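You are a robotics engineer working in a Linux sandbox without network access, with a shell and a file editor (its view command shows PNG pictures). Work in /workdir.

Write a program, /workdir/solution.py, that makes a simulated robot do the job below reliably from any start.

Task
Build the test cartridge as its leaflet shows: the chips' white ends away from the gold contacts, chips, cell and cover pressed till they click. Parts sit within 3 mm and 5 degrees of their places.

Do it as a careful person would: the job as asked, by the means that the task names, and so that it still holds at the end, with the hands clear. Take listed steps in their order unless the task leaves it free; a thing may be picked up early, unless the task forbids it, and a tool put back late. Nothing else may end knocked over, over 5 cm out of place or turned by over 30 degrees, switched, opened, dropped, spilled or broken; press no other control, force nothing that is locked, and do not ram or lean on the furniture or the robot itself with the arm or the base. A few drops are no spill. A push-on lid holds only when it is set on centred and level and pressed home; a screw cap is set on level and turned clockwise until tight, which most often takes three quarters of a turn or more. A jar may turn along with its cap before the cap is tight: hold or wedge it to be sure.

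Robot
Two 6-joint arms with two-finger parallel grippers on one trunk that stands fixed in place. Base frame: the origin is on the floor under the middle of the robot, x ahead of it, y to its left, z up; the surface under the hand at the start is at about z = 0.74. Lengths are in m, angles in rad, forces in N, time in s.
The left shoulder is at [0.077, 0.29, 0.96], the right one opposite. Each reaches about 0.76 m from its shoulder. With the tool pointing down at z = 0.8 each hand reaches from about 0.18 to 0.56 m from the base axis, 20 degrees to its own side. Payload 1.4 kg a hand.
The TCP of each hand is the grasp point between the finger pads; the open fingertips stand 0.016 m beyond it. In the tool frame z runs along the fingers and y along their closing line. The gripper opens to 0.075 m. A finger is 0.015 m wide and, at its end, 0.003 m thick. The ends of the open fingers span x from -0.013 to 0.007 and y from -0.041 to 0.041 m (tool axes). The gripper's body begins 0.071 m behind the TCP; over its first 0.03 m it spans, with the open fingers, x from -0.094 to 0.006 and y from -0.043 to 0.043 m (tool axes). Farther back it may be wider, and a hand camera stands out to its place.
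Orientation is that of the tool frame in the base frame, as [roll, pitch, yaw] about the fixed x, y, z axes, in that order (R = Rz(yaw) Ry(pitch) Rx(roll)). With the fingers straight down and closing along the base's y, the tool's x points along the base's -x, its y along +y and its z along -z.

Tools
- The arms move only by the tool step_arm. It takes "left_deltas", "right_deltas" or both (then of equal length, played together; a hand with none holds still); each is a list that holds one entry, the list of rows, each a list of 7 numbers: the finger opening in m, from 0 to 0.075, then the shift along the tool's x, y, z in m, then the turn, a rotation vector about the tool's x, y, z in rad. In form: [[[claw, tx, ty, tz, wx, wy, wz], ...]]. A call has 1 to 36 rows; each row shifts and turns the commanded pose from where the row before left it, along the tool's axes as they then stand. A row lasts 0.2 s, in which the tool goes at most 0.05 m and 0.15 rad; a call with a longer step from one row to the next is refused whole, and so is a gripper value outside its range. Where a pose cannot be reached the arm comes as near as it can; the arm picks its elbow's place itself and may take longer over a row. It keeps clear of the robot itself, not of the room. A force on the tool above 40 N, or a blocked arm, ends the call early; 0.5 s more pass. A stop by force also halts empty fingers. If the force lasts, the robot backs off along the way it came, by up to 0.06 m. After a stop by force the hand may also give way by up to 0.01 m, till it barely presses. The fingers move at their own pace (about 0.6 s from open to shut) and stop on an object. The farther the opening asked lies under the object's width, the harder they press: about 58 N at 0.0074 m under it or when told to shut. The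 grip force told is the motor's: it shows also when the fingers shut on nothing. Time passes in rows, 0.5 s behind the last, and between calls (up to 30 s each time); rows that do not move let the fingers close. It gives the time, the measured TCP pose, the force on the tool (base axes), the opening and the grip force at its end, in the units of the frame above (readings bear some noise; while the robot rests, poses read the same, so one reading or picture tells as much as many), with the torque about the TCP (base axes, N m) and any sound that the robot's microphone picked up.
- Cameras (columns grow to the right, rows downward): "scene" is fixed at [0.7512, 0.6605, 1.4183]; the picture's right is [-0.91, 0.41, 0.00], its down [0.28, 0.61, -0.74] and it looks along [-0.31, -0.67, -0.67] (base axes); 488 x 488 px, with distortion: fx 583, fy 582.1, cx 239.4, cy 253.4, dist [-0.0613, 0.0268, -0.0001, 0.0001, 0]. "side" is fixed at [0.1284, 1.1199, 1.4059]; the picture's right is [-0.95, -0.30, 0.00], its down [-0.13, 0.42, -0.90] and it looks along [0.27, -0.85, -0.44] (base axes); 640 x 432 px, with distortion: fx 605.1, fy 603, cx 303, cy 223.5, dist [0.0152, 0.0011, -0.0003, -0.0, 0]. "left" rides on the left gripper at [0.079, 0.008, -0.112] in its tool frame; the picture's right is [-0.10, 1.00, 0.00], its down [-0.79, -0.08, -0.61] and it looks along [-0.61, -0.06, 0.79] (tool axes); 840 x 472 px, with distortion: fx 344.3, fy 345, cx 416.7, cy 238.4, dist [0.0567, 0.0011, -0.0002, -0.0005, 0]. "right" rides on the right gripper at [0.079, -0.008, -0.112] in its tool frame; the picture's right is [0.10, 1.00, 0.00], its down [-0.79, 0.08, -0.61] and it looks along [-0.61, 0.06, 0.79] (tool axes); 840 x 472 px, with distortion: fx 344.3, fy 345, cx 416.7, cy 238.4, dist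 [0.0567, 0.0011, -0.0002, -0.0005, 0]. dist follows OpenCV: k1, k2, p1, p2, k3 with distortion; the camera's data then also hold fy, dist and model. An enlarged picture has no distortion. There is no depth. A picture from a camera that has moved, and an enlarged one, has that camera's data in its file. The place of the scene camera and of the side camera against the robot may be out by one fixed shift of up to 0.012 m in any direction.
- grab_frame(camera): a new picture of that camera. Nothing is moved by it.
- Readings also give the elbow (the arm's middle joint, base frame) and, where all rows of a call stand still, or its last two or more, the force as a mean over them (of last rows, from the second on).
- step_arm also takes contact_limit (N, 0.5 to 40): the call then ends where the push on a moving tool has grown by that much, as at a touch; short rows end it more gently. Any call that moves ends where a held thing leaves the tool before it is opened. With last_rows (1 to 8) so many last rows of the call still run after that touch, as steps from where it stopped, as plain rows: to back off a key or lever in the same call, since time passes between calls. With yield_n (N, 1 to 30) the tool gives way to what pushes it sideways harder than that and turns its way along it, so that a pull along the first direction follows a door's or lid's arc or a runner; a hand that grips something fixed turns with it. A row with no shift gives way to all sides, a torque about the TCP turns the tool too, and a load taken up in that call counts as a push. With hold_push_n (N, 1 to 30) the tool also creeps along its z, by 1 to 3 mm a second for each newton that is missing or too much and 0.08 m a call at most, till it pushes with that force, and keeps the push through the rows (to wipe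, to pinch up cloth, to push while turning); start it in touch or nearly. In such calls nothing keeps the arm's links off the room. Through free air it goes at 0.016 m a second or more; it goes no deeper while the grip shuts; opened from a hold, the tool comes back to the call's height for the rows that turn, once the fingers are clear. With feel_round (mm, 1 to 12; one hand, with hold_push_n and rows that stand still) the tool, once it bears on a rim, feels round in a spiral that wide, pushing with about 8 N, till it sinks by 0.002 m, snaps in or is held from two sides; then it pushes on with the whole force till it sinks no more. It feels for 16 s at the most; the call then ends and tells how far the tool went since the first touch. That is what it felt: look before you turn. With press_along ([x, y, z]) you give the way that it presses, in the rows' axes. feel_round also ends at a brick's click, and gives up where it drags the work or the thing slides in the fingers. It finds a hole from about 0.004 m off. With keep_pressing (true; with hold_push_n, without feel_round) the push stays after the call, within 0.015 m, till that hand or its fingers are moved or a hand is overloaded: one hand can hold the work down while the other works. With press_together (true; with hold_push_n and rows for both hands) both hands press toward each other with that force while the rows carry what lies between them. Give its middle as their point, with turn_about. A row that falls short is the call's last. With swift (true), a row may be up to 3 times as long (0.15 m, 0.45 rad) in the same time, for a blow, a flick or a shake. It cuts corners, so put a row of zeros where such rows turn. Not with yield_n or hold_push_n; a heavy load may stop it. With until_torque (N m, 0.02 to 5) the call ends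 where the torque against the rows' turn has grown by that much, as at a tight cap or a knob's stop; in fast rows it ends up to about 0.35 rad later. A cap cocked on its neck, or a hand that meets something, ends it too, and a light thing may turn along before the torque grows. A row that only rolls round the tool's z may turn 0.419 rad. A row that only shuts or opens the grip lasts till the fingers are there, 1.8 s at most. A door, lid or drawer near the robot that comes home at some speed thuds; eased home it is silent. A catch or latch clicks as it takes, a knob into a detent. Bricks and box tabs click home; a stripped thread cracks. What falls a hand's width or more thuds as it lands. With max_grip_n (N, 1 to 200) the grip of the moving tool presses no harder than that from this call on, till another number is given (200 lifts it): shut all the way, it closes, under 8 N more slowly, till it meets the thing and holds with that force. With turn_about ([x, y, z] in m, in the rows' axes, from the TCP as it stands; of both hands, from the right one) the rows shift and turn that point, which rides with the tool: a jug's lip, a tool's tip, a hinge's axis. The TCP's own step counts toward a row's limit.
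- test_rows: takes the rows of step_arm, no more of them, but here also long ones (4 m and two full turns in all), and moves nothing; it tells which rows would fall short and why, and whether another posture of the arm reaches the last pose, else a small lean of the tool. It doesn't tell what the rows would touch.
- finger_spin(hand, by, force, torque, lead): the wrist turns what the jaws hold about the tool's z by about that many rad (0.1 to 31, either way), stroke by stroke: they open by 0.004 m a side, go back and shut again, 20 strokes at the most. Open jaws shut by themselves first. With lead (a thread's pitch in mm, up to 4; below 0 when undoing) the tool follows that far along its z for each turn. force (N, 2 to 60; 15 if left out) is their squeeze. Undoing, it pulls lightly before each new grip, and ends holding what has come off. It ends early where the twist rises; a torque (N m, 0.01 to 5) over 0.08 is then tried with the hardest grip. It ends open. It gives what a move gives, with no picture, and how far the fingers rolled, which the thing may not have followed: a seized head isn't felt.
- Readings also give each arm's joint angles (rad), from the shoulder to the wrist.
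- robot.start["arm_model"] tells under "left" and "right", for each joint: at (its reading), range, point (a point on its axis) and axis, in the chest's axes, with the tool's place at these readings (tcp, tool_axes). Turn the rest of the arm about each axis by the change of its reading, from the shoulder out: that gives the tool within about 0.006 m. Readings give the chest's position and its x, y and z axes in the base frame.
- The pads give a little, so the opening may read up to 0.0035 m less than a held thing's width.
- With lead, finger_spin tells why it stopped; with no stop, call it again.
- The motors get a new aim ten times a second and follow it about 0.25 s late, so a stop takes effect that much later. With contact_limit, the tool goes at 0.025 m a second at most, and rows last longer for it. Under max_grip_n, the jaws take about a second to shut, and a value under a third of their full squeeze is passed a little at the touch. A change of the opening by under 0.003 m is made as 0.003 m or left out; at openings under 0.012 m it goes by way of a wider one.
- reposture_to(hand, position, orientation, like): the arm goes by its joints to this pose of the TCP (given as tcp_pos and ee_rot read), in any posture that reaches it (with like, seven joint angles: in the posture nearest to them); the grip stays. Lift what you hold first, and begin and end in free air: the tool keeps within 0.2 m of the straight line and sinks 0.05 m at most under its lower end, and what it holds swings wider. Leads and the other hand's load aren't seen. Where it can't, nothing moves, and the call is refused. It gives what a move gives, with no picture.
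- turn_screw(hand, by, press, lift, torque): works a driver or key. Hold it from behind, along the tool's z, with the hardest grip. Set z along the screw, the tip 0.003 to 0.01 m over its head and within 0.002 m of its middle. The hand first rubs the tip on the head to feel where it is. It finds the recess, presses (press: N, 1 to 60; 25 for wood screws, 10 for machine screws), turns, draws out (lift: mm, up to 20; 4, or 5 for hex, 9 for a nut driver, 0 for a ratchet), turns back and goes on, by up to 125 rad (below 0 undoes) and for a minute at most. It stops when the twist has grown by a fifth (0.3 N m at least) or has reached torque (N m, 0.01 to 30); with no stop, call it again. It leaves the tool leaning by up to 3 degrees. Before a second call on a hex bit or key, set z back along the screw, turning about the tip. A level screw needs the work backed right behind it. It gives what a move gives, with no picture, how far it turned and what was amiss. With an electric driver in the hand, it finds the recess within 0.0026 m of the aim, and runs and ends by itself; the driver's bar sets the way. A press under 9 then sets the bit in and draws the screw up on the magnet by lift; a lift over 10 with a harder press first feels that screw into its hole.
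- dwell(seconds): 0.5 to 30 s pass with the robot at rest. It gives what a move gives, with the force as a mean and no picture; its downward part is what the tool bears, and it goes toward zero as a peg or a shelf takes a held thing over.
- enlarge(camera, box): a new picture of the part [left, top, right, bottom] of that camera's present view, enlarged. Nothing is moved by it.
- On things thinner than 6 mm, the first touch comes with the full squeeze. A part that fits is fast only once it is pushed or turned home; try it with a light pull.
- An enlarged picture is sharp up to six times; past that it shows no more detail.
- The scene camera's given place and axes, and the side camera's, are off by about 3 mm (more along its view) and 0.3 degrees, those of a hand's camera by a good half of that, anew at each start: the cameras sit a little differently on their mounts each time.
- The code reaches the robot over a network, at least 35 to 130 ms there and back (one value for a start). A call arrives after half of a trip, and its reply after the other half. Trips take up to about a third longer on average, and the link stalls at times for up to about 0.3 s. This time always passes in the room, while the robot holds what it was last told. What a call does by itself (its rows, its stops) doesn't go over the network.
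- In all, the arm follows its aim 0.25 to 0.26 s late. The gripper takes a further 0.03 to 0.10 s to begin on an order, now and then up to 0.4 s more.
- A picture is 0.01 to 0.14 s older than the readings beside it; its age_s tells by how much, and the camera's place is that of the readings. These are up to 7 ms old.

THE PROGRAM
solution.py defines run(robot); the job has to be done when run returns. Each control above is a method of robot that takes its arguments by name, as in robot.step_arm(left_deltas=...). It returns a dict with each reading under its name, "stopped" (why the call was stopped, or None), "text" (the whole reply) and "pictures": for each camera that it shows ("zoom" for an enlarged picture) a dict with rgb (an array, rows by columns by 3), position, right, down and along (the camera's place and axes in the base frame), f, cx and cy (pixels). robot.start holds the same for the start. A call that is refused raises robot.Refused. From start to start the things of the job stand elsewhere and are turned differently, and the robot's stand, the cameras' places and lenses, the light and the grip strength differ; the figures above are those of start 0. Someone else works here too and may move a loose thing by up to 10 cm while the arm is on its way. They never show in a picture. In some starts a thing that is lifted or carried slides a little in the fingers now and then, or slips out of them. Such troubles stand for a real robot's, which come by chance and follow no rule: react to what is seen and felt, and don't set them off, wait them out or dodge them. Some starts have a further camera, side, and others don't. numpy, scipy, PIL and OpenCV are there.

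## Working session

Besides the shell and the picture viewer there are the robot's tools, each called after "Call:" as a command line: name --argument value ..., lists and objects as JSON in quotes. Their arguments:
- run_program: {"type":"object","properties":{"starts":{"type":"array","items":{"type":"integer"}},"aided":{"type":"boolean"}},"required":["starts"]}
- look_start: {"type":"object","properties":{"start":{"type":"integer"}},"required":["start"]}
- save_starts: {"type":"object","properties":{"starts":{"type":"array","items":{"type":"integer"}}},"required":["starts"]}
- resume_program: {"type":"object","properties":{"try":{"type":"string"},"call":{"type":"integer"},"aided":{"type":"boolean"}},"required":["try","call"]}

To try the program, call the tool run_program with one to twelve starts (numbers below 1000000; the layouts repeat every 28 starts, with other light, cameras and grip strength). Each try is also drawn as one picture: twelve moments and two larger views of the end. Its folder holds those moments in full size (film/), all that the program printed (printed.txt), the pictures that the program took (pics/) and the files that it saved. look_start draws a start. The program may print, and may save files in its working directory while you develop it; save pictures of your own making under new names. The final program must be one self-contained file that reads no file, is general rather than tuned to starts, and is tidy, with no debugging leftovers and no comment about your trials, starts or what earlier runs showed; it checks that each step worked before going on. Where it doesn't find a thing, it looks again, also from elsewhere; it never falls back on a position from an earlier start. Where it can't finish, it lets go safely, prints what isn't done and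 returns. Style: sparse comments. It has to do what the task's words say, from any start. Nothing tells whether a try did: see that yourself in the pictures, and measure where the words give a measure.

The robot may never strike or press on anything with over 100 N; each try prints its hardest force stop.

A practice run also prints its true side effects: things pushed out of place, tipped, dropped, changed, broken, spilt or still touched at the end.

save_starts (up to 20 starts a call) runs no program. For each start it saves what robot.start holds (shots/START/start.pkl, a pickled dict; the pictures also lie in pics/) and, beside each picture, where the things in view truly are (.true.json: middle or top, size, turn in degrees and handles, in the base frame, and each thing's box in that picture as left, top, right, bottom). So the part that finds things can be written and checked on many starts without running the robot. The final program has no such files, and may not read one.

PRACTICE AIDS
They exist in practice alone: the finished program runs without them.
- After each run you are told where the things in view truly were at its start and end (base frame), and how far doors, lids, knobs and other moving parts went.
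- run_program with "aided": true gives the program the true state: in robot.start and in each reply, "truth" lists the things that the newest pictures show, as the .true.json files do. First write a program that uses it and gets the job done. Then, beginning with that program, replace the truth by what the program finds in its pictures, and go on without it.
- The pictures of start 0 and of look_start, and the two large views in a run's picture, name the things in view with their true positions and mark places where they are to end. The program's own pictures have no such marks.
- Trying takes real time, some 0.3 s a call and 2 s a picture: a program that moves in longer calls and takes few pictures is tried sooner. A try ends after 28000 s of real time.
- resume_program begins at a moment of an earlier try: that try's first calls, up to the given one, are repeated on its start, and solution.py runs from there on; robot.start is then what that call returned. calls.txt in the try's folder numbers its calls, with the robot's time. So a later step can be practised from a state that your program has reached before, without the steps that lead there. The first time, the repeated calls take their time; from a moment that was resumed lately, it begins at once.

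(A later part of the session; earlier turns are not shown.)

```bash
cd /workdir; cat src/a_geom.py src/b_vision.py; cat dev/ed.py dev/lint.py
```

```text
"""Builds the test cartridge: board, three big chips, logic chip, coin cell, cover.

Lengths are in mm inside this file. Every thing has a small polygon model; fitting these
models to the edges in the pictures tells where the things and the hands truly are.
"""
import contextlib
import itertools
import re

import cv2
import numpy as np
from scipy.spatial import cKDTree
from scipy.spatial.transform import Rotation

DEG = np.pi / 180
HANDS = {"left": 1, "right": -1}


# ---------------------------------------------------------------- poses

def pose(R=None, p=(0, 0, 0)):
    T = np.eye(4)
    if R is not None:
        T[:3, :3] = R
    T[:3, 3] = p
    return T


def shift(x=0, y=0, z=0):
    return pose(p=(x, y, z))


def rot(v):
    return cv2.Rodrigues(np.asarray(v, float))[0]


def turn(x=0, y=0, z=0):
    return pose(rot(np.array([x, y, z]) * DEG))


def rotvec(T):
    return Rotation.from_matrix(T[:3, :3]).as_rotvec()


def inv(T):
    return pose(T[:3, :3].T, -T[:3, :3].T @ T[:3, 3])


def apply(T, P):
    return np.asarray(P, float) @ T[:3, :3].T + T[:3, 3]


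def nudged(T, d):
    """T shifted by d[:3] and turned about its own origin by d[3:] degrees, in outer axes."""
    return pose(rot(np.asarray(d[3:]) * DEG) @ T[:3, :3], T[:3, 3] + d[:3])


def gap(A, B):
    """The nudge that takes A to B."""
    return np.r_[B[:3, 3] - A[:3, 3], rotvec(B @ inv(A)) / DEG]


def norm(v):
    return float(np.linalg.norm(v))


def heading(T):
    return np.arctan2(T[1, 0] - T[0, 1], T[0, 0] + T[1, 1]) / DEG


def tilt(T):
    return np.arccos(np.clip(T[2, 2], -1, 1)) / DEG


def levelled(T):
    return nudged(T, np.r_[0, 0, 0, np.cross(np.sign(T[2, 2]) * T[:3, 2], [0, 0, 1]) / DEG])


def swivelled(T, angles):
    """One pose or a stack of them, each turned about its own origin."""
    turned = turn(*angles) @ T
    turned[..., :3, 3] = T[..., :3, 3]
    return turned


def tool_pose(p, yaw=0, lean=0):
    """Fingers down, closing level; a positive lean points them away from the hand's camera."""
    return shift(*p) @ turn(z=yaw) @ turn(y=180 - lean)


def between(A, B, step, angle, least=1):
    d = gap(A, B)
    n = max(least, int(np.ceil(max(norm(d[:3]) / step, norm(d[3:]) / angle))))
    return [nudged(A, d * k / n) for k in range(1, n + 1)]


# ---------------------------------------------------------------- boxes

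def lattice(box, step):
    """Points through a box (x0, x1, y0, y1, z0, z1), its corners among them."""
    axes = [np.linspace(a, b, int(np.ceil((b - a) / step)) + 1) for a, b in np.reshape(box, (3, 2))]
    return np.array(list(itertools.product(*axes)))


def solids_at(T, boxes):
    return [(inv(T @ shift(*(b[::2] + b[1::2]) / 2)), (b[1::2] - b[::2]) / 2)
            for b in np.array(boxes, float)]


def clearance(clouds, solids):
    """How far each cloud of points stays from the solids. A gap in height counts 2.5 times."""
    P = np.moveaxis(clouds, -1, 0).reshape(3, -1).astype("f4")
    least = np.full(P.shape[1], 99, "f4")
    for T, half in solids:
        x, y, z = np.abs(T[:3, :3].astype("f4") @ P + T[:3, 3:].astype("f4")) - half[:, None].astype("f4")
        least = np.minimum(least, np.maximum(np.maximum(x, y), 2.5 * z))
    return least.reshape(clouds.shape[:-1]).min(-1)


# ---------------------------------------------------------------- arm kinematics

JOINT_LOW = np.array([-2.583, -1.536, 0.035, -1.536, 0.035, -2.059])
JOINT_HIGH = np.array([3.019, 2.059, 3.054, 1.536, 3.107, 2.059])
JOINT_ZERO = np.array([0, 0, np.pi / 2, np.pi / 2, np.pi / 2, 0])
WRIST = np.array([-44, 0, -166.3, 1])  # in the tool's frame


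def forward(hand, q):
    """The tool's pose, and a point and the axis of each joint."""
    s = HANDS[hand]
    points = np.array([[60, 0, 960], [80, 0, 960], [80, 0, 1224], [325, 0, 1284],
                       [325, 0, 1210], [325, 0, 1210]]) + [0, 300.0 * s, 0]
    axes = np.array([[0, 0, -s], [0, 1, 0], [0, 1, 0], [0, 1, 0], [s, 0, 0], [0, 0, s]], float)
    T, P, A = np.eye(4), [], []
    for p, a, angle in zip(points, axes, q - JOINT_ZERO):
        P.append(apply(T, p))
        A.append(T[:3, :3] @ a)
        R = rot(a * angle)
        T = T @ pose(R, p - R @ p)
    return T @ tool_pose((281, 300 * s, 1043.7)), np.array(P), np.array(A)


def joints_for(hand, T):
    """Joint angles for one tool pose or a stack of them; NaN where it is out of reach."""
    s = HANDS[hand]
    x, y, z = T[..., :3, 0], T[..., :3, 1], T[..., :3, 2]
    w = T[..., :3, :] @ WRIST - [60, 300 * s, 960]
    swing = np.arctan2(w[..., 1], w[..., 0])
    across = np.stack([-np.sin(swing), np.cos(swing), 0 * swing], -1)
    pitch = np.arctan2(-z[..., 0] * np.cos(swing) - z[..., 1] * np.sin(swing), -z[..., 2])
    side = np.arcsin(np.clip((z * across).sum(-1), -1, 1))
    spin = np.arctan2(-(x * across).sum(-1), (y * across).sum(-1))
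    out = np.hypot(w[..., 0], w[..., 1]) - 20 + 74 * np.sin(pitch)
    up = w[..., 2] + 74 * np.cos(pitch)
    upper, fore = 264, np.hypot(245, 60)
    c = (out ** 2 + up ** 2 - upper ** 2 - fore ** 2) / (2 * upper * fore)
    bend = np.arccos(np.where(np.abs(c) < 1, c, np.nan))
    q2 = np.arctan2(out, up) - np.arctan2(fore * np.sin(bend), upper + fore * np.cos(bend))
    q3 = bend + np.arctan2(60, 245)
    q4 = (pitch - q2 - q3) % (2 * np.pi) - np.pi
    return np.stack([-s * swing, q2, q3, q4, np.pi / 2 + s * side, s * spin], -1)


def ease(hand, T):
    """How far (rad) the arm stays from its joint limits and from being stretched out."""
    q = joints_for(hand, T)
    room = np.minimum(q - JOINT_LOW, JOINT_HIGH - q).min(-1)
    bend = q[..., 2] - 0.5
    return np.nan_to_num(np.minimum(room, 1.2 * bend * np.abs(bend)), nan=-1)


# ---------------------------------------------------------------- polygon models

def ring(x, y, r, z, n=12, start=0):
    a = start * DEG + np.arange(n) * 2 * np.pi / n
    return np.c_[x + r * np.cos(a), y + r * np.sin(a), np.full(n, z)]


def rect(x0, x1, y0, y1, z):
    (x0, x1), (y0, y1) = sorted((x0, x1)), sorted((y0, y1))
    return np.array([[x0, y0, z], [x1, y0, z], [x1, y1, z], [x0, y1, z]], float)


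class Shape:
    """Coloured quads. A quad's weight tells how far its edges are trusted; 0 only hides."""

    METAL = (150, 145, 135)  # mirrors its surroundings, so it may look lighter or darker than them

    def __init__(self):
        self.quads, self.colours, self.weights, self.below = [], [], [], 0

    def face(self, P, colour, weight=1.0):
        for k in range(1, len(P) - 1, 2):
            self.quads.append(np.array([P[0], P[k], P[k + 1], P[min(k + 2, len(P) - 1)]], float))
            self.colours.append(colour)
            self.weights.append(weight)

    def walls(self, low, high, colour, weight=0.5):
        for k in range(len(low)):
            self.face([low[k - 1], low[k], high[k], high[k - 1]], colour, weight)

    def loft(self, low, high, colour, weight=0.5):
        self.walls(low, high, colour, weight)
        self.face(high, colour, weight)
        self.face(low[::-1], colour, weight)

    def box(self, x0, x1, y0, y1, z0, z1, colour, weight=0.5):
        self.loft(rect(x0, x1, y0, y1, z0), rect(x0, x1, y0, y1, z1), colour, weight)

    def patch(self, x0, x1, y0, y1, z, colour, weight=1.0):
        self.face(rect(x0, x1, y0, y1, z), colour, weight)

    def ground(self):
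        """The quads so far are drawn behind what sinks a little into them."""
        self.below = len(self.quads)

    def done(self):
        self.quads = np.array(self.quads)
        self.setback = np.where(np.arange(len(self.quads)) < self.below, 1.05, 1)
        self.colours = np.array(self.colours, np.float32)
        self.weights = np.array(self.weights, float)
        self.shiny = (self.colours == self.METAL).all(1)
        return self


# ---------------------------------------------------------------- pictures and model fitting

class Picture:
    """A picture without distortion, and its camera's pose T."""

    def __init__(self, rgb, fx, fy, cx, cy, T):
        self.rgb, self.fx, self.fy, self.cx, self.cy, self.T = rgb, fx, fy, cx, cy, T
        self.h, self.w = rgb.shape[:2]
        self.camera, self.anchored = None, False

    @classmethod
    def of(cls, p):
        fx, fy, rgb = p["f"], p.get("fy", p["f"]), np.ascontiguousarray(p["rgb"])
        if p.get("dist") is not None:
            K = np.array([[fx, 0, p["cx"]], [0, fy, p["cy"]], [0, 0, 1]])
            crop = 1 + max(0, p["dist"][0]) * 0.8 * (p["cx"] ** 2 + p["cy"] ** 2) / fx ** 2
            fx, fy = fx * crop, fy * crop
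            maps = cv2.initUndistortRectifyMap(K, np.array(p["dist"], float), None,
                                               K * [crop, crop, 1], rgb.shape[1::-1], cv2.CV_32F)
            rgb = cv2.remap(rgb, *maps, cv2.INTER_CUBIC, borderMode=cv2.BORDER_REPLICATE)
        U, _, V = np.linalg.svd(np.array([p["right"], p["down"], p["along"]], float).T)
        return cls(rgb, fx, fy, p["cx"], p["cy"], pose(U @ V, np.array(p["position"]) * 1000))

    def pixels(self, C):
        z = np.maximum(C[..., 2], 1e-3)
        return np.stack([self.cx + self.fx * C[..., 0] / z, self.cy + self.fy * C[..., 1] / z], -1)

    def project(self, P):
        return self.pixels(apply(inv(self.T), P))

    def shows(self, P, border=0):
        uv = self.project(P)
        return ((uv >= border) & (uv <= [self.w - 1 - border, self.h - 1 - border])).all(-1)

    def rays(self, uv):
        uv = np.asarray(uv, float)
        d = np.stack([(uv[..., 0] - self.cx) / self.fx, (uv[..., 1] - self.cy) / self.fy,
                      np.ones(uv.shape[:-1])], -1)
        return d @ self.T[:3, :3].T

    def on_level(self, uv, z):
        d = self.rays(uv)
        return self.T[:3, 3] + d * ((z - self.T[2, 3]) / np.minimum(d[..., 2], -1e-3))[..., None]

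    def cut(self, low, high, scale=1.0):
        """The part between two pixel corners, made smaller by scale; None if there is none."""
        u0, v0 = np.clip(low, 0, [self.w, self.h]).astype(int)
        u1, v1 = np.clip(high, 0, [self.w, self.h]).astype(int)
        w, h = int((u1 - u0) * scale), int((v1 - v0) * scale)
        if min(w, h) < 12:
            return None
        su, sv = w / (u1 - u0), h / (v1 - v0)
        rgb = cv2.resize(self.rgb[v0:v1, u0:u1], (w, h), interpolation=cv2.INTER_AREA)
        return Picture(rgb, self.fx * su, self.fy * sv, (self.cx - u0 + 0.5) * su - 0.5,
                       (self.cy - v0 + 0.5) * sv - 0.5, self.T)


def spread(counts):
    """For counts [2, 3]: owners [0, 0, 1, 1, 1] and ranks [0, 1, 0, 1, 2]."""
    owner = np.repeat(np.arange(len(counts)), counts)
    return owner, np.arange(len(owner)) - (np.cumsum(counts) - counts)[owner]


class Drawing:
    """What a picture's camera should see of bodies, each a (shape, pose)."""

    BACKDROP = (175, 170, 160)

    def __init__(self, pic, bodies):
        self.pic = pic
        view = inv(pic.T)
        Q = np.concatenate([apply(view @ T, s.quads) for s, T in bodies])
        body, _ = spread(np.array([len(s.quads) for s, _ in bodies]))
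        n = np.cross(Q[:, 2] - Q[:, 0], Q[:, 3] - Q[:, 1])
        n /= np.linalg.norm(n, axis=1, keepdims=True) + 1e-12
        far = (n * Q[:, 0]).sum(1)
        uv = pic.pixels(Q)
        behind = (Q[..., 2] < 5).any(1)
        inside = ((uv.max(1) > 0) & (uv.min(1) < [pic.w, pic.h])).all(1)
        keep = (far < -1e-6) & (Q[..., 2] > 5).any(1) & (inside | behind)
        self.Q, self.body = Q[keep], body[keep]
        self.weight = np.concatenate([s.weights for s, _ in bodies])[keep]
        self.shiny = np.append(np.concatenate([s.shiny for s, _ in bodies])[keep], False)
        light = np.where(self.shiny[:-1], 0.8, 0.66 + 0.34 * np.clip(n[keep] @ pic.T[2, :3], -0.3, 1))
        colours = np.concatenate([s.colours for s, _ in bodies])[keep] * light[:, None]
        self.colours = np.vstack([colours, self.BACKDROP]).astype(np.float32)
        top = np.where(behind, 0, np.ceil(uv[..., 1].min(1)))[keep]
        bottom = np.where(behind, pic.h, np.floor(uv[..., 1].max(1)))[keep]
        far *= np.concatenate([s.setback for s, _ in bodies])
        self.ids, self.nearness = self.fill(n[keep] / far[keep, None], top, bottom)
        self.rgb = self.colours[self.ids]

    def fill(self, planes, top, bottom):
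        pic = self.pic
        top = np.clip(top, 0, pic.h).astype(int)
        bottom = np.clip(bottom, -1, pic.h - 1).astype(int)
        quad, v = spread(np.maximum(bottom - top + 1, 0))
        v = v + top[quad]
        y = (v - pic.cy) / pic.fy
        sides = np.cross(self.Q, np.roll(self.Q, -1, 1))[quad]
        a, b = sides[..., 0], sides[..., 1] * y[:, None] + sides[..., 2]
        x = -b / np.where(np.abs(a) < 1e-12, 1e-12, a) * pic.fx + pic.cx
        real = np.abs(sides).sum(-1) > 1e-9
        left = np.ceil(np.where(real & (a <= -1e-12), x, 0).max(1).clip(0, pic.w)).astype(int)
        right = np.where(real & (a > -1e-12), x, pic.w).min(1).clip(-1, pic.w - 1)
        row, u = spread(np.maximum(np.floor(right).astype(int) - left + 1, 0))
        plane = planes[quad]
        start = plane[:, 0] * (left - pic.cx) / pic.fx + plane[:, 1] * y + plane[:, 2]
        near = start[row] + (plane[:, 0] / pic.fx)[row] * u
        at = (v * pic.w + left)[row] + u
        nearest = np.zeros(pic.h * pic.w)
        np.maximum.at(nearest, at, near)
        won = near >= nearest[at]
        ids = np.full(pic.h * pic.w, -1)
        ids[at[won]] = quad[row[won]]
        return ids.reshape(pic.h, pic.w), nearest.reshape(pic.h, pic.w)

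    def shows(self, count):
        """Where the first count bodies are seen."""
        return np.append(self.body < count, False)[self.ids]

    def hands(self, border):
        """One over the depth of the hands at and round each pixel; 0 away from them."""
        near = np.where(np.append(self.weight == 0, False)[self.ids], self.nearness, 0)
        return cv2.dilate(near.astype("f4"), np.ones((2 * border + 1,) * 2))

    def outline(self, count, step):
        """Points along the visible edges of the first count bodies."""
        pic = self.pic
        quads = np.flatnonzero((self.body < count) & (self.weight > 0.01))
        quad, corner = np.repeat(quads, 4), np.tile(np.arange(4), len(quads))
        A, B = self.Q[quad, corner], self.Q[quad, (corner + 1) % 4]
        t0, t1 = np.zeros(len(A)), np.ones(len(A))
        for wall in ([pic.fx, 0, pic.cx - 4], [-pic.fx, 0, pic.w - 5 - pic.cx],
                     [0, pic.fy, pic.cy - 4], [0, -pic.fy, pic.h - 5 - pic.cy]):
            a, b = A @ wall, B @ wall
            t = a / np.where(np.abs(a - b) < 1e-9, 1e-9, a - b)
            t0 = np.where(a < 0, np.where(b < 0, 2, np.maximum(t0, t)), t0)
            t1 = np.where(b < 0, np.minimum(t1, t), t1)
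        A, B = A + (B - A) * t0[:, None], A + (B - A) * t1[:, None]
        along = pic.pixels(B) - pic.pixels(A)
        length = np.where(t1 > t0, np.linalg.norm(along, axis=1), 0)
        counts = np.where(length > 1.5, np.ceil(np.minimum(length / step, 60)), 0).astype(int)
        edge, k = spread(counts)
        s = (k + 0.5) / counts[edge]
        s = s * A[edge, 2] / (s * A[edge, 2] + (1 - s) * B[edge, 2])
        C = A[edge] + (B - A)[edge] * s[:, None]
        normal = along[edge][:, ::-1] * [-1, 1] / length[edge, None]
        uv = pic.pixels(C)
        inner, outer = (self.ids[tuple(np.rint(uv + d * normal).astype(int).T[::-1])]
                        for d in (-0.9, 0.9))
        contrast = np.abs(self.colours[inner] - self.colours[outer]).max(1)
        ok = (inner == quad[edge]) & (contrast > 12)
        either_way = (self.shiny[inner] | self.shiny[outer]) & (self.colours[outer].max(1) > 40) \
            & (self.colours[inner].max(1) > 40)
        weight = self.weight[quad[edge]] * np.minimum(1, 0.3 + length[edge] / step) / (1 + either_way)
        return dict(C=C[ok], uv=uv[ok], normal=normal[ok], either_way=either_way[ok], weight=weight[ok])


def profiles(image, uv, normal, reach):
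    """The change of colour across edges, from -reach to reach pixels off them."""
    at = (uv[:, None] + normal[:, None] * np.arange(-reach - 1, reach + 2)[:, None]).astype("f4")
    line = cv2.remap(image, at[..., 0], at[..., 1], cv2.INTER_LINEAR,
                     borderMode=cv2.BORDER_REPLICATE)
    return line[:, 2:] - line[:, :-2]


def match_edges(pic, moving, others, reach, step=9):
    """For points on the moving bodies' edges: how like the picture is at each offset."""
    drawing = Drawing(pic, moving + others)
    e = drawing.outline(len(moving), step)
    ok = drawing.hands(4)[tuple(np.rint(e["uv"]).astype(int).T[::-1])] * e["C"][:, 2] < 1
    e = {k: v[ok] for k, v in e.items()}
    if ok.sum() < 4:
        return None
    window = np.exp(-0.5 * (np.arange(-4, 5) / 2.2) ** 2).astype("f4")
    model = profiles(cv2.GaussianBlur(drawing.rgb, (0, 0), 1.1), e["uv"], e["normal"], 4)
    seen = profiles(cv2.GaussianBlur(pic.rgb.astype("f4"), (0, 0), 0.8), e["uv"], e["normal"],
                    reach + 4)
    slide = np.lib.stride_tricks.sliding_window_view
    strength = np.einsum("nkc,k->n", model ** 2, window)[:, None] + 1e-3
    common = np.einsum("ndck,nkc->nd", slide(seen, 9, 1), model * window[:, None])
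    energy = slide((seen ** 2).sum(2), 9, 1) @ window
    common[e["either_way"]] = np.abs(common[e["either_way"]])
    e["like"] = common / np.sqrt(strength * (energy + 0.03 * strength + 150))
    e["P"] = apply(pic.T, e["C"])
    (x, y, z), (nu, nv) = e["C"].T, e["normal"].T * [[pic.fx], [pic.fy]]
    e["pull"] = np.c_[nu / z, nv / z, -(nu * x + nv * y) / z ** 2] @ pic.T[:3, :3].T
    return e


def best_offsets(like, guess, width):
    """The best match near each guessed offset, between pixels, and how good it is."""
    reach = like.shape[1] // 2
    near = np.exp(-0.5 * ((np.arange(-reach, reach + 1) - guess[:, None]) / width) ** 2)
    peak = np.zeros(like.shape, bool)
    peak[:, 1:-1] = (like[:, 1:-1] >= like[:, :-2]) & (like[:, 1:-1] > like[:, 2:])
    merit = np.where(peak, np.maximum(like, 0) ** 2 * near, 0)
    rows, k = np.arange(len(like)), merit.argmax(1).clip(1, 2 * reach - 1)
    a, b, c = like[rows, k - 1], like[rows, k], like[rows, k + 1]
    offset = k - reach + (0.5 * (a - c) / np.minimum(a - 2 * b + c, -1e-6)).clip(-0.6, 0.6)
    return offset, np.where(merit[rows, k] > 1e-4, b, 0)


class Fit:
    """A pose T found in pictures. score: the share of its edges that are there."""

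    def __init__(self, T, score=0.0, points=0, cov=None):
        self.T, self.score, self.points = T, score, points
        self.cov = np.eye(6) * 1e4 if cov is None else cov

    def sure(self, score=0.5, points=25):
        return self.score >= score and self.points >= points


def variance(xy, z, lean, yaw):
    return np.diag(np.array([xy, xy, z, lean, lean, yaw], float) ** 2)


def fit_pose(pics, parts, T, cov, others, radii, prior=None):
    """Moves rigidly joined parts, each (shape, pose in T), till their edges lie on the pictures'.

    cov is the spread of the pose about prior (T if left out), radii the search width per round.
    """
    prior = T if prior is None else prior
    stiffness, rng = np.linalg.inv(cov), np.random.default_rng(0)
    reach, fit = 12, Fit(T)
    for radius in radii:
        moving = [(s, T @ at) for s, at in parts]
        corners = np.concatenate([apply(at, s.quads.reshape(-1, 3)) for s, at in moving])
        found = []
        for pic in pics:
            C = apply(inv(pic.T), corners)
            size = pic.fx / max(60, norm(T[:3, 3] - pic.T[:3, 3]))
            scale = min(1, (reach - 1) / (radius * size))
            uv, border = pic.pixels(C), (reach + 6) / scale
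            if C[:, 2].min() < 5:
                uv = np.array([[0, 0], [pic.w, pic.h]])
            part = pic.cut(uv.min(0) - border, uv.max(0) + border, scale)
            e = part and match_edges(part, moving, others, reach)
            if e:
                found.append(e)
        if not found:
            fit = Fit(T)
            continue
        P, pull, like, weight = (np.concatenate([e[k] for e in found])
                                 for k in ("P", "pull", "like", "weight"))
        J = np.c_[pull, np.cross(P - T[:3, 3], pull) * DEG]
        to_prior = gap(T, prior)
        d = coarse_step(J, like, weight, stiffness, to_prior, radius, rng)
        for width in (2.0, 1.5, 1.0, 1.0):
            offset, good = best_offsets(like, J @ d, width * 1.5)
            w = weight * (good.clip(0.4, 1) - 0.4) / 0.6 / (1 + ((offset - J @ d) / width) ** 2) ** 2
            trust = 3 * min(1, 150 / max(w.sum(), 1))
            H = trust * (J.T * w) @ J + stiffness
            d = np.linalg.solve(H, trust * (J.T * w) @ offset + stiffness @ to_prior)
        T = nudged(T, d)
        hit = (good.clip(0.4, 0.8) - 0.4) / 0.4 * np.exp(-0.5 * ((offset - J @ d) / 1.5) ** 2)
        fit = Fit(T, (hit * weight).sum() / weight.sum(), int((hit > 0.5).sum()), np.linalg.inv(H))
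    return fit


def coarse_step(J, like, weight, stiffness, to_prior, radius, rng):
    """Searches at random for the nudge that puts most edges on a match."""
    pick = rng.permutation(len(J))[:400]
    J, like, weight = J[pick], np.maximum(like[pick], 0) ** 2, weight[pick] / weight[pick].sum()
    reach, rows = like.shape[1] // 2, np.arange(len(J))
    widest = min(reach, 1.5 * radius * np.median(np.linalg.norm(J[:, :3], axis=1)))
    cov = np.linalg.inv(stiffness + (J.T * weight) @ J / (0.35 * widest) ** 2)
    root = np.linalg.cholesky(cov)
    seeds = np.zeros((1, 6))
    for size, blur in ((1, 1.6), (0.45, 1.1), (0.2, 0.7), (0.1, 0.5)):
        table = np.pad(cv2.GaussianBlur(like, (9, 1), blur), ((0, 0), (1, 1)))
        tries = seeds[rng.integers(len(seeds), size=500)] + size * rng.normal(size=(500, 6)) @ root.T
        tries = np.vstack([seeds, tries])
        k = np.rint(tries @ J.T).clip(-reach - 1, reach + 1).astype(int) + reach + 1
        off = tries - to_prior
        merit = table[rows, k] @ weight - 0.002 * ((off @ stiffness) * off).sum(1)
        seeds = tries[np.argsort(-merit)[:12]]
    return seeds[0]


def sub(p,*pairs):
    p='/workdir/'+p;s=open(p).read()
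    for a,b in zip(pairs[::2],pairs[1::2]):
        assert s.count(a)==1,(s.count(a),a)
        s=s.replace(a,b)
    open(p,'w').write(s)
import ast,sys,collections,re
src=open('/workdir/solution.py').read(); t=ast.parse(src)
loads=collections.Counter(); attrs=collections.Counter()
for n in ast.walk(t):
    if isinstance(n,ast.Name) and isinstance(n.ctx,ast.Load): loads[n.id]+=1
    if isinstance(n,ast.Attribute) and isinstance(n.ctx,ast.Load): attrs[n.attr]+=1
def names(n): return [x.id for x in ast.walk(n) if isinstance(x,ast.Name) and isinstance(x.ctx,ast.Store)]
for n in t.body:
    if isinstance(n,(ast.FunctionDef,ast.ClassDef)) and not loads[n.name]: print('unused',n.name)
    if isinstance(n,ast.Assign):
        for k in sum(map(names,n.targets),[]):
            if not loads[k]: print('unused const',k)
    if isinstance(n,ast.ClassDef):
        for m in n.body:
            if isinstance(m,ast.FunctionDef) and not attrs[m.name] and m.name!='__init__': print('unused method',n.name,m.name)
            if isinstance(m,ast.Assign):
                for k in sum(map(names,m.targets),[]):
                    if not attrs[k]: print('unused class const',k)
for n in ast.walk(t):
    if isinstance(n,ast.Attribute) and isinstance(n.ctx,ast.Store) and not attrs[n.attr]: print('unused attr',n.attr,n.lineno)
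    if isinstance(n,ast.FunctionDef):
        used={x.id for x in ast.walk(n) if isinstance(x,ast.Name) and isinstance(x.ctx,ast.Load)}
        for k in set(names(n))|{a.arg for a in n.args.args}:
            if k not in used and k not in('_','self','cls'): print('unused local',n.name,k)
```

```bash
cd /workdir; cat src/c_parts.py src/d_arm.py
```

```text
# ---------------------------------------------------------------- the kit and its parts
# A part's origin is the middle of its underside. Built in, its x points away from the contacts.

BLACK, WHITE, GREY, TIN = (28, 22, 20), (240, 235, 225), (150, 145, 140), Shape.METAL
MAT, WOOD, PINK, GREEN = (85, 130, 165), (215, 160, 85), (225, 120, 130), (25, 135, 55)
GOLD, CREAM, SLATE, TINNED = (235, 180, 50), (225, 215, 195), (105, 100, 100), (170, 160, 148)
LABELS = {"program chip": (215, 30, 15), "picture chip": (235, 190, 25),
          "memory chip": (20, 80, 200)}
SIDES = (-1, 1)
QUADRANTS = list(itertools.product(SIDES, SIDES))
TABLE, LEAFLET_FOOT = -11, 125  # in the kit's frame: a height, and a distance behind its middle
FOAMS = [(-44.8, 124.8 + 54.9 * k, 18.7, 11.1) for k in range(3)] + [(-45, -125, 13.7, 7.3)]
SOCKETS = [(45 - 23 * k, 19, 10.27, 7.62, 14) for k in range(3)] + [(-19.5, 13.9, 6.47, 3.81, 10)]


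def kit_shape():
    s = Shape()
    s.patch(-900, 900, -1500, 1500, TABLE - 30, (200, 195, 185), 0.001)
    s.box(-100, 100, -280, 280, TABLE + 0.5, -1.3, (190, 145, 75), 0.3)
    s.box(-99.7, 99.7, -279.7, 279.7, -1.3, 0, MAT, 1)
    s.patch(-96.75, -85.6, -48.1, 48.1, 0.35, WHITE)
    s.ground()
    for x, y, length, width in FOAMS:
        s.box(x - length, x + length, y - width, y + width, 0, 12.1, PINK, 0.7)
        for row in np.array(SIDES) * (width - 3.48):
            s.patch(x + 1.4 - length, x - 1.4 + length, y + row - 0.8, y + row + 0.8, 12.12, (50, 10, 12))
    s.loft(ring(-45, -195, 9.6, 0, 16), ring(-45, -195, 9.6, 10, 16), PINK)
    for a, b in QUADRANTS:
        for x, y0, y1 in ((29.5, 48.35, 62.35), (15.45, 62.35, 69.45)):
            low, high = (rect(a * x - 15, a * 36.5 - 15, b * y0, b * y1, z) for z in (0, 2.35))
            s.walls(low, high, (95, 65, 30), 0.4)
            s.face(high, WOOD, 0.7)
    for b in SIDES:
        s.box(28, 68, 185 + b * 25, 185 + b * 35, 0, 12, WOOD, 0.1)
    return s.done()


def shell_shape():
    s = Shape()
    s.box(-29, 29, -62, 62, 0, 2.76, GREY)
    rim = [rect(-x, x, -y, y, z) for x, y, z in (
        (26.4, 59.4, 2.76), (26.4, 59.4, 4.8), (25.7, 58.75, 7.15), (24.6, 57.6, 7.15),
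        (24.6, 57.6, 2.76))]
    for low, high, weight in zip(rim, rim[1:], (0.3, 0.3, 0.5, 0.3)):
        s.walls(low, high, GREY, weight)
    for x, y in ((4, 33), (4, -10), (10, -42), (-19, 52), (-19, -52)):
        s.loft(ring(x, y, 4.2, 2.76), ring(x, y, 4.2, 7), GREY)
    for y in (-52, 52):
        s.walls(ring(-19, y, 2.23, 7), ring(-19, y, 2.23, 10.2), GREY)
        s.loft(ring(-19, y, 2.23, 10.2), ring(-19, y, 1.4, 13.2), GREY)
    return s.done()


def board_shape():
    s, floor, top = Shape(), 1.67, 7.33
    s.box(-25, 25, -58, 58, 0, floor, GREEN, 0.7)
    for y in (-52, 52):
        s.face(ring(-19, y, 2.55, floor + 0.02, 16), (20, 45, 60), 0.5)
    for y in range(-42, 43, 3):
        s.patch(-24.78, -18, y - 1.08, y + 1.08, floor + 0.1, GOLD, 0.5)
    for y, length, width, row, pins in SOCKETS:
        m = length - 0.77
        for border, colour in ((0.64, (205, 220, 195)), (0.41, GREEN)):
            a, b = length + border, width + border
            s.patch(4 - a, 4 + a, y - b, y + b, floor + 0.07 - border / 10, colour, 0.7)
        s.walls(*(rect(4 - length, 4 + length, y - width, y + width, z) for z in (floor, top)), SLATE)
        s.patch(4 - m, 4 + m, y - row + 1.33, y + row - 1.33, top, SLATE, 0.5)
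        for d in SIDES:
            c = y + d * row
            s.patch(4 + d * m, 4 + d * length, y - width, y + width, top, SLATE, 0.5)
            s.patch(4 - m, 4 + m, c + d * 1.33, y + d * width, top, SLATE, 0.5)
            neck, foot = (rect(4.84 - m, 3.16 + m, c - 0.49, c + 0.49, z)
                          for z in (top - 0.84, floor + 0.05))
            s.walls(rect(4 - m, 4 + m, c - 1.33, c + 1.33, top), neck, (85, 80, 80), 0.3)
            s.walls(neck, foot, BLACK)
            s.face(foot, BLACK)
            for x in 4 + (np.arange(pins) - (pins - 1) / 2) * 2.54:
                s.patch(x - 0.67, x + 0.67, c + d * 1.48, c + d * 2.32, top + 0.05, TINNED, 0.3)
    s.loft(ring(6, -42, 13.6, floor, 20), ring(6, -42, 13.6, 4.1, 20), CREAM)
    s.face(ring(6, -42, 4, 4.12, 20), GOLD)
    for angle in (55, 125, -55, -125):
        tab = [apply(shift(6, -42) @ turn(z=angle), rect(r, 15.05, -3.05, 3.05, z))
               for r, z in ((12.46, floor), (12.46, 6.14), (13.47, 7.69))]
        s.walls(tab[0], tab[1], CREAM, 0.3)
        s.loft(tab[1], tab[2], CREAM, 0.3)
    return s.done()


def chip_shape(label, length, width, row, pins):
    s = Shape()
    s.box(-length, length, -width, width, 5.6, 9.6, BLACK, 0.8)
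    s.patch(length - 6.75, length - 0.6, 0.35 - width, width - 0.35, 9.98, WHITE)
    if label:
        s.patch(-17.45, 10.24, -6.82, 6.82, 9.98, label)
    for x, d in itertools.product((np.arange(pins) - (pins - 1) / 2) * 2.54, SIDES):
        s.box(x - 0.75, x + 0.75, d * (row - 0.6), d * (row + 0.3), 5.17, 7.73, TIN, 0.4)
        s.box(x - 0.33, x + 0.33, d * (row - 0.29), d * (row + 0.29), 0, 5.17, TIN, 0.15)
    return s.done()


def cell_shape(dark=False):
    """Its face is dark, within a bright bevel, when it mirrors the gripper."""
    s, bright = Shape(), (205, 200, 190)
    low, high, top = (ring(0, 0, r, z, 32) for r, z in ((12.25, 0.83), (12.25, 4.5), (11.75, 4.92)))
    s.walls(low, high, TIN)
    s.face(low[::-1], bright)
    if dark:
        s.walls(high, top, bright)
        s.face(top, (70, 64, 55))
    else:
        s.face(high, bright)
    s.patch(-4.52, 4.52, -0.83, 0.83, 4.94, (55, 48, 45), 0.5 if dark else 1)
    s.patch(-0.83, 0.83, -4.52, 4.52, 4.95, (55, 48, 45), 0.5 if dark else 1)
    return s.done()


def cover_shape():
    s = Shape()
    s.box(-29, 29, -62, 62, 10, 19.1, GREY, 0.7)
    s.box(27, 29, -62, 62, 0, 10, GREY, 0.3)
    for d in SIDES:
        s.box(-29, 27, d * 60, d * 62, 0, 10, GREY, 0.3)
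        s.box(-29, -27, d * 48, d * 60, 0, 10, GREY, 0.3)
    s.patch(-16.9, -7, -48, 48, 19.66, BLACK)
    bars = [(20, 30, 200), (220, 25, 20), (220, 25, 200), (25, 200, 35), (25, 205, 205),
            (230, 220, 25), WHITE]
    for y, colour in zip(np.arange(7) * 96 / 7 - 48, bars):
        s.patch(-7, 23, y, y + 96 / 7, 19.66, colour)
    return s.done()


KIT = kit_shape()
KIT_BOXES = [(-900, 900, -1500, 1500, -200, TABLE), (-100, 100, -280, 280, -50, 0),
             (-54.6, -35.4, -204.6, -185.4, -50, 10), (28, 68, 150, 160, -50, 12),
             (28, 68, 210, 220, -50, 12), (-51.4, 21.4, 48.3, 69.4, -50, 2.44),
             (-51.4, 21.4, -69.4, -48.3, -50, 2.44),
             *[(x - a, x + a, y - b, y + b, -50, 12.6) for x, y, a, b in FOAMS]]


# ---------------------------------------------------------------- the gripper

FINGER = np.array([(-94, 6.5, 32, -66), (-32.1, 6.5, 12.5, -25), (-26.6, 6, 7.66, -12.4),
                   (-5.9, 6.15, 2.75, 14.55)])  # sections: x from, x to, thickness, z
TIP = 15.5
EYE = np.array([79.0, 0, -112])


def finger_shape(d, weight):
    s = Shape()
    sections = [rect(x0, x1, 0, d * thick, z) for x0, x1, thick, z in FINGER]
    s.walls(sections[0], sections[1], BLACK, 0)
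    s.walls(sections[1], sections[2], BLACK, weight)
    s.loft(sections[2], sections[3], BLACK, weight)
    return s.done()


def palm_shape():
    s = Shape()
    s.box(-94, 8, -70, 70, -101, -62, BLACK, 0)
    return s.done()


def finger_points():
    points = []
    for z in (TIP, 14, 12, 9.5, 6.5, 3, -1, -6, -12, -19, -27, -38, -52, -66):
        x0, x1, thick = (np.interp(z, FINGER[:, 3], FINGER[:, k]) for k in range(3))
        points += itertools.product(np.linspace(x0, x1, 7), (0, thick), [z])
    return np.array(points)


PALM = palm_shape()
FINGERS = {(d, weight): finger_shape(d, weight) for d in SIDES for weight in (0, 1)}
HAND_POINTS = np.vstack([finger_points(), finger_points() * [1, -1, 1],
                         lattice((-94, 8, -45, 45, -101, -66), 35),
                         lattice((62, 96, -22, 22, -128, -96), 22),
                         lattice((-80, 10, -45, 45, -210, -130), 45)])
CAMERA_ROOM = lattice((45, 125, -45, 45, -150, -75), 40)
HAND_SPREAD = np.zeros_like(HAND_POINTS)
HAND_SPREAD[:2 * len(finger_points()), 1] = np.repeat([0.5, -0.5], len(finger_points()))


def finger_bodies(T, width, weight=0):
    return [(FINGERS[d, weight], T @ shift(y=d * width / 2)) for d in SIDES]


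def hand_points(tools, widths):
    """Points all over the gripper, for one tool pose and opening or for stacks of them."""
    P = HAND_POINTS + np.multiply.outer(widths, HAND_SPREAD)
    return P @ np.swapaxes(tools[..., :3, :3], -1, -2) + tools[..., None, :3, 3]


def pad_pose(lean, band):
    """The leaning tool whose lowest band of pad is centred over the origin and just reaches it."""
    x, z = np.meshgrid(np.arange(-27, 6.3, 0.25), np.arange(TIP, -12, -0.25))
    on_pad = x >= np.interp(z, FINGER[:, 3], FINGER[:, 0])
    T = tool_pose((0, 0, 0), 0, lean)
    P = apply(T, np.c_[x[on_pad], 0 * x[on_pad], z[on_pad]])
    low = P[:, 2].min()
    return shift(-P[P[:, 2] < low + band, 0].mean(), 0, -low) @ T


PADS, TIPS = ([pad_pose(lean, band) for lean in range(-35, 46, 5)] for band in (3.5, 0.3))


# ---------------------------------------------------------------- kinds of parts

UPRIGHT, UPSIDE_DOWN = [(0, 0)], [(180, 0)]
LEANING = [(25, 0), (-25, 0), (0, 20), (0, -20), (100, 0), (-100, 0)]
LEANING_OVER = [(155, 0), (180, 20), (115, 0), (90, 0)]


class Kind:
    """A sort of part.

    boxes: the room it takes. jaws: its pinches. seat: its place, in the part that it goes on. hover: the height over that place
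    at which it is clear. proud: how high it stays until it is pressed. presses: how the fingers
    may stand on it for that, each (yaw, opening). rests: the rolls and pitches that it may lie
    in, likely ones first. homes: its places in the kit. guises: other ways it may look.
    """

    DEPTHS = ((4.4, 0), (1.7, 0.4), (0.8, 1), (0, 2))

    def __init__(self, name, shape, boxes, jaws, on, seat, hover, proud=0.0, presses=(),
                 rests=(UPRIGHT, UPSIDE_DOWN), homes=(), guises=()):
        self.name, self.shape, self.boxes, self.on, self.seat = name, shape, boxes, on, seat
        self.hover, self.proud, self.presses = hover, proud, presses
        self.rests, self.homes, self.guises = rests, homes, guises
        low, high = np.min(boxes, 0)[::2], np.max(boxes, 0)[1::2]
        self.bounds = np.c_[low, high].ravel()
        self.corners = lattice(self.bounds, 1000)
        self.feet = self.corners[self.corners[:, 2] == 0]
        self.middle, self.radius, self.top = (low + high) / 2, norm(high - low) / 2, high[2]
        tools = [(turn(y=side) @ turn(z=flip) @ shift(z=-depth) @ pad, shallow)
                 for side in (0, 90, 180, 270) for flip in (0, 180)
                 for depth, shallow in self.DEPTHS for pad in PADS]
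        grips = [(before @ tool, after @ tool, width, cost + shallow)
                 for before, after, width, cost in jaws for tool, shallow in tools]
        self.grips, self.holds, self.widths, self.costs = map(np.array, zip(*grips))


def pinch(middle, yaw, width, cost=0, skew=0, roll=0):
    """Two faces to hold. Fingers that come askew, to reach farther, turn the part as they shut."""
    before, after = (shift(*middle) @ turn(z=angle) @ turn(x=roll) for angle in (yaw + skew, yaw))
    return before, after, width + abs(skew) / 4 + abs(roll) / 10, cost + abs(skew) / 6 + abs(roll) / 3


def big_chip(name, label, y, rests):
    jaws = [pinch((0, 0, 7.6), 90, 36.5), *[pinch((x, 0, 7.6), 0, 15.8, abs(x) / 8) for x in (0, 8, -8)]]
    return Kind(name, chip_shape(label, 18.25, 7.14, 7.62, 14), [(-18.25, 18.25, -7.9, 7.9, 0, 10)],
                jaws, BOARD, shift(4, y, 1.9), 7.5, 3.4, [(90, 22)], rests)


SHELL = Kind("bottom shell", shell_shape(),
             [(-29, 29, -62, 62, 0, 2.76), (-26.4, 26.4, 57.6, 59.4, 0, 7.15),
              (-26.4, 26.4, -59.4, -57.6, 0, 7.15), (24.6, 26.4, -59.4, 59.4, 0, 7.15),
              (-26.4, -24.6, -59.4, 59.4, 0, 7.15), (-21.3, -16.7, 49.7, 54.3, 0, 13.2),
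              (-21.3, -16.7, -54.3, -49.7, 0, 13.2)],
             [pinch((0, 0, 2.4), 90, 58)], None, shift(-15, 0, 0), 6, homes=[shift(-15, 0, 0)])
BOARD = Kind("board", board_shape(),
             [(-25, 25, -58, 58, 0, 1.67), (-15, 23, -11.3, 55.3, 0, 7.33),
              (-9.9, 17.9, -25.9, -13.1, 0, 7.33), (-7.6, 19.6, -55.6, -28.4, 0, 4.1),
              (-5.1, 17.1, -33.5, -27.9, 0, 7.69), (-5.1, 17.1, -56.1, -50.5, 0, 7.69)],
             [pinch((0, 0, 0.8), 90, 50, 4),
              *[pinch((4, -1, 5.6), 90, 38, 0, skew) for skew in (0, -8, 8, -15, 15)]], SHELL, shift(z=7), 9.5,
             homes=[shift(48, 185, 12)])
BIG_CHIPS = [big_chip(name, label, socket[0], (UPRIGHT, LEANING))
             for (name, label), socket in zip(LABELS.items(), SOCKETS)]
UNREAD_CHIP = big_chip("big chip", None, SOCKETS[1][0], (UPSIDE_DOWN, LEANING_OVER))
LOGIC_CHIP = Kind("logic chip", chip_shape(None, 13.19, 3.34, 3.81, 10),
                  [(-13.2, 13.2, -4.1, 4.1, 0, 10)],
                  [pinch((0, 0, 7.6), 0, 8.2), pinch((0, 0, 7.6), 90, 26.4)], BOARD, shift(4, -19.5, 1.9),
                  7.5, 3.4, [(90, 14)], (UPRIGHT + UPSIDE_DOWN, LEANING + LEANING_OVER),
                  [shift(-45, -125, 6.8)])
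CELL = Kind("coin cell", cell_shape(),
            [(-a, a, -b, b, 0, 5) for a, b in ((12.3, 4.5), (9.3, 9.3), (4.5, 12.3))],
            [pinch((0, 0, 3.2), yaw, 24.6) for yaw in (0, 45, 90, 135)], BOARD, shift(6, -42, 4.1),
            6, 1.2, [(yaw, 12) for yaw in range(0, 180, 30)],
            (UPRIGHT + UPSIDE_DOWN, [(roll, 0) for roll in (25, 50, 90, 130, 155)]),
            [shift(-45, -195, 10)], [cell_shape(dark=True)])
COVER = Kind("cover", cover_shape(), [(-29, 29, -62, 62, 0, 19.6)],
             [pinch((0, y, 12.4), 90, 58, abs(y) / 25) for y in (0, -25, 25)]
             + [pinch((0, y, 12.4), 90, 58, 2, skew, roll)
                for y in (-42, 42) for skew in (0, -15, 15) for roll in (0, -8, 8)], SHELL, shift(z=2.76), 8, 1.5,
             [(0, 50), (90, 30)])
CHIPS = BIG_CHIPS + [UNREAD_CHIP, LOGIC_CHIP]
STEPS = [[SHELL], [BOARD], BIG_CHIPS, [LOGIC_CHIP], [CELL], [COVER]]
# ---------------------------------------------------------------- the robot

class Link:
    """The robot's controls and its latest readings."""

    def __init__(self, robot):
        self.robot, self.readings, self.clicks = robot, dict(robot.start), 0

    def call(self, control, **arguments):
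        reply = getattr(self.robot, control)(**arguments)
        self.readings.update(reply)
        self.clicks += bool(re.search("heard:.*(snap|click)", reply["text"]))
        return reply


class Camera:
    def __init__(self, link, name):
        self.link, self.name = link, name
        self.lens = link.robot.start["pictures"][name]
        self.first = Picture.of(self.lens)

    def shoot(self, T, focus=None):
        """A picture from pose T: all of the view, or enlarged round the points in focus."""
        if focus is None:
            shot = self.link.call("grab_frame", camera=self.name)["pictures"][self.name]
        else:
            C = apply(inv(T), focus)
            xy = (C[:, :2] / np.maximum(C[:, 2:], 20)).clip(-1.5, 1.5)
            if self.lens.get("dist") is not None:
                xy *= 1 + self.lens["dist"][0] * (xy ** 2).sum(1, keepdims=True)
            uv = xy * self.lens["f"] + [self.lens["cx"], self.lens["cy"]]
            size = np.array([self.first.w, self.first.h])
            half = size / 2 * np.clip((np.ptp(uv, axis=0) / size).max(), 1 / 6, 0.99)
            middle = ((uv.min(0) + uv.max(0)) / 2).clip(half, size - half)
            box = np.r_[middle - half, middle + half].round(1).tolist()
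            shot = self.link.call("enlarge", camera=self.name, box=box)["pictures"]["zoom"]
        pic = Picture.of(shot)
        pic.T, pic.camera = T, self.name
        return pic


class ArmError:
    """A Gaussian process over the arm's postures for how far the tool is from its reading."""

    PLAY = 0.12

    def __init__(self, hand):
        self.hand, self.sightings = hand, []

    def features(self, T):
        q = joints_for(self.hand, T)
        if np.isnan(q).any():
            q = joints_for(self.hand, shift(*(0.1 * ([60, 300 * HANDS[self.hand], 960] - T[:3, 3]))) @ T)
        q = np.nan_to_num(q)
        _, points, axes = forward(self.hand, q)
        J = np.c_[np.cross(axes, T[:3, 3] - points) * DEG, axes].T
        lever = np.linalg.norm(T[:2, 3] - points[:, :2], axis=1) / 400
        tool = np.kron(np.diag([2.0, 2.0]), T[:3, :3])
        frame = np.diag([8, 8, 4, 0.3, 0.3, 0.6])
        frame[:2, 5] = np.array([-T[1, 3], T[0, 3] - 500]) * 0.6 * DEG
        return q, J, np.c_[0.7 * J, 0.7 * (J * lever)[:, 1:4], tool, frame]

    @staticmethod
    def kernel(a, b):
        near = np.exp(-0.5 * ((a[0] - b[0]) ** 2).sum() / 0.7 ** 2)
        return a[2] @ b[2].T + near * 0.25 ** 2 * a[1] @ b[1].T

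    def learn(self, read, true, cov):
        f, error = self.features(read), gap(read, true)
        noise = cov + self.PLAY ** 2 * f[1] @ f[1].T + variance(0.2, 0.2, 0.05, 0.05)
        kept = [s for s in self.sightings for apart in [norm(s[0][0] - f[0])]
                if (apart > 0.08 or np.trace(s[2]) < 0.5 * np.trace(noise))
                and norm((s[1] - error) * [1, 1, 1, 3, 3, 3]) < 7 + 30 * apart]
        self.sightings = kept[-29:] + [(f, error, noise)]
        self.inverse = np.linalg.inv(np.block([
            [self.kernel(a[0], b[0]) + a[2] * (a is b) for b in self.sightings] for a in self.sightings]))

    def at(self, T):
        """The error to expect at the reading T, and its covariance."""
        f = self.features(T)
        cov = self.kernel(f, f) + self.PLAY ** 2 * f[1] @ f[1].T
        if not self.sightings:
            return np.zeros(6), cov
        K = np.hstack([self.kernel(f, s[0]) for s in self.sightings])
        gain = K @ self.inverse
        return gain @ np.concatenate([s[1] for s in self.sightings]), cov - gain @ K.T


class Arm:
    """T is where the tool truly is, as far as known; aim is the pose last commanded."""

    SETTLING = 0.007  # rad a row: how fast the links take up a change in their errors

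    def __init__(self, link, hand):
        self.link, self.hand = link, hand
        self.camera, self.error = Camera(link, hand), ArmError(hand)
        self.aim = self.T = self.read()
        self.claw = self.width()
        self.mount = inv(self.T) @ self.camera.first.T
        self.drift = np.zeros(6)  # the error to expect over the kit
        self.cut_short = self.adrift = False  # a move cut short leaves the robot's own aim in doubt

    def reading(self, name):
        return self.link.readings[f"{self.hand}_{name}"]

    def read(self):
        R = Rotation.from_euler("xyz", self.reading("ee_rot")).as_matrix()
        return pose(R, np.array(self.reading("tcp_pos")) * 1000)

    def width(self):
        return self.reading("gripper_width") * 1000

    def lift_force(self):
        return self.reading("wrist_force")[2]

    def shoot(self, focus=None):
        return self.camera.shoot(self.T @ self.mount, focus)

    def calibrate(self):
        """Finds how the camera sits on the hand from the fingertips in its picture."""
        pic = self.camera.shoot(self.mount, lattice((-8, 8, -48, 48, -20, 20), 100))
        fit = fit_pose([pic], finger_bodies(np.eye(4), self.width(), 1), np.eye(4),
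                       variance(1.6, 1.6, 0.1, 0.1), [], (5, 2, 1, 0.5))
        if fit.sure():
            self.mount = inv(fit.T) @ self.mount

    def ease(self, T):
        true = shift(*-self.drift[:3]) @ T
        return np.minimum(ease(self.hand, true), ease(self.hand, swivelled(true, -self.drift[3:])))

    def inward(self):
        """The level direction from the tool to the shoulder."""
        way = np.r_[[60, 300 * HANDS[self.hand]] - self.T[:2, 3], 0]
        return way / norm(way)

    def downward(self, spot):
        """The way to command for a push straight down on a spot.

        Under load the soft arm lets the fingertips run outward and away from the wrist.
        """
        aside = 0.25 * self.inward()[:2] + ((self.T @ WRIST)[:2] - spot[:2]) / 120
        return np.r_[aside * min(1, 0.6 / norm(aside)), -1]

    def doubt(self):
        return self.error.at(self.read())[1]

    def seen_at(self, T, cov):
        self.error.learn(self.read(), T, cov)
        self.T = T
        self.drift = self.error.at(tool_pose((500, 100 * HANDS[self.hand], 800), 0, 20))[0]

    def reading_for(self, T):
        return nudged(T, -self.error.at(nudged(T, -self.error.at(T)[0]))[0])

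    def follow(self, path, claw=None, **options):
        """Moves through true poses, one a row."""
        self.claw = self.claw if claw is None else claw
        first, last = gap(self.T, self.aim), gap(path[-1], self.reading_for(path[-1]))
        aims = [nudged(T, first + (last - first) * (k + 1) / len(path)) for k, T in enumerate(path)]
        return self.command(aims, **options)

    def settle(self, aim, back):
        """Comes to an aim slowly and always from one side, so that the joints' play repeats."""
        start = shift(*back) @ aim
        aside = shift(*4 * np.cross(self.inward(), [0, 0, 1]) + [0, 0, 3]) @ start
        rise = [shift(*back) @ self.aim] if gap(self.aim, start)[:3] @ back > 0 else []
        return self.command([*rise, aside, *between(aside, start, 2, 5), *between(start, aim, 2.4, 5)])

    def push(self, d, steps=1, **options):
        return self.command([shift(*np.multiply(d, (k + 1) / steps)) @ self.aim for k in range(steps)],
                            **options)

    def bear(self, way, force, steps):
        """Pushes harder step by step, till the force is reached or something clicks."""
        clicks, rest = self.link.clicks, self.lift_force()
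        for step in steps:
            stopped = self.push(step * way, 2)["stopped"]
            if stopped or self.link.clicks > clicks or self.lift_force() - rest > force:
                break

    def rows_to(self, aims):
        """Rows through the aims, slower where the arm is so stretched that its errors change fast."""
        poses, rows, owed = np.array([self.aim, *aims]), [], 0
        errors = joints_for(self.hand, swivelled(poses, self.drift[3:])) - joints_for(self.hand, poses)
        changes = np.nan_to_num(np.abs(np.diff(errors, axis=0)).max(1) / self.SETTLING, nan=4).clip(0, 12)
        for target, change in zip(aims, changes):
            steps = between(self.aim, target, 48, 8.3, max(1, int(owed + change - 2)))
            owed = max(0, owed + change - len(steps))
            for T in steps:
                d = inv(self.aim) @ T
                step = np.r_[(d[:3, 3] / 1000).round(4), rotvec(d).round(3)]
                rows.append([round(float(np.clip(self.claw, 0, 75)) / 1000, 4), *step.tolist()])
                self.aim = self.aim @ pose(rot(step[3:]), step[:3] * 1000)
        return rows

    def command(self, aims, **options):
        rows, before = self.rows_to(aims), self.read()
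        play = gap(before, self.T) - self.error.at(before)[0]
        for k in range(0, len(rows), 36):
            reply = self.link.call("step_arm", **{f"{self.hand}_deltas": [rows[k:k + 36]]}, **options)
            self.cut_short = bool(reply["stopped"]) or "out of reach" in reply["text"]
            if self.cut_short:
                self.aim, self.adrift = self.read(), True
                break
        play *= np.exp(-(norm(gap(before, self.read())[:3]) / 25) ** 2)
        self.T = nudged(self.read(), self.error.at(self.read())[0] + play)
        return reply

    def restate_aim(self):
        """In free air: makes the robot's aim the same as ours again."""
        with contextlib.suppress(self.link.robot.Refused):
            self.link.call("reposture_to", hand=self.hand, like=self.reading("joint angles"),
                           position=(self.aim[:3, 3] / 1000).tolist(),
                           orientation=Rotation.from_matrix(self.aim[:3, :3]).as_euler("xyz").tolist())
            self.T, self.adrift = nudged(self.read(), self.error.at(self.read())[0]), False

    def go(self, T, claw=None, step=25, **options):
        return self.follow(between(self.T, T, step, 7), claw, **options)

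    def grip(self, claw, **options):
        self.claw = claw
        return self.command([self.aim], **options)
```

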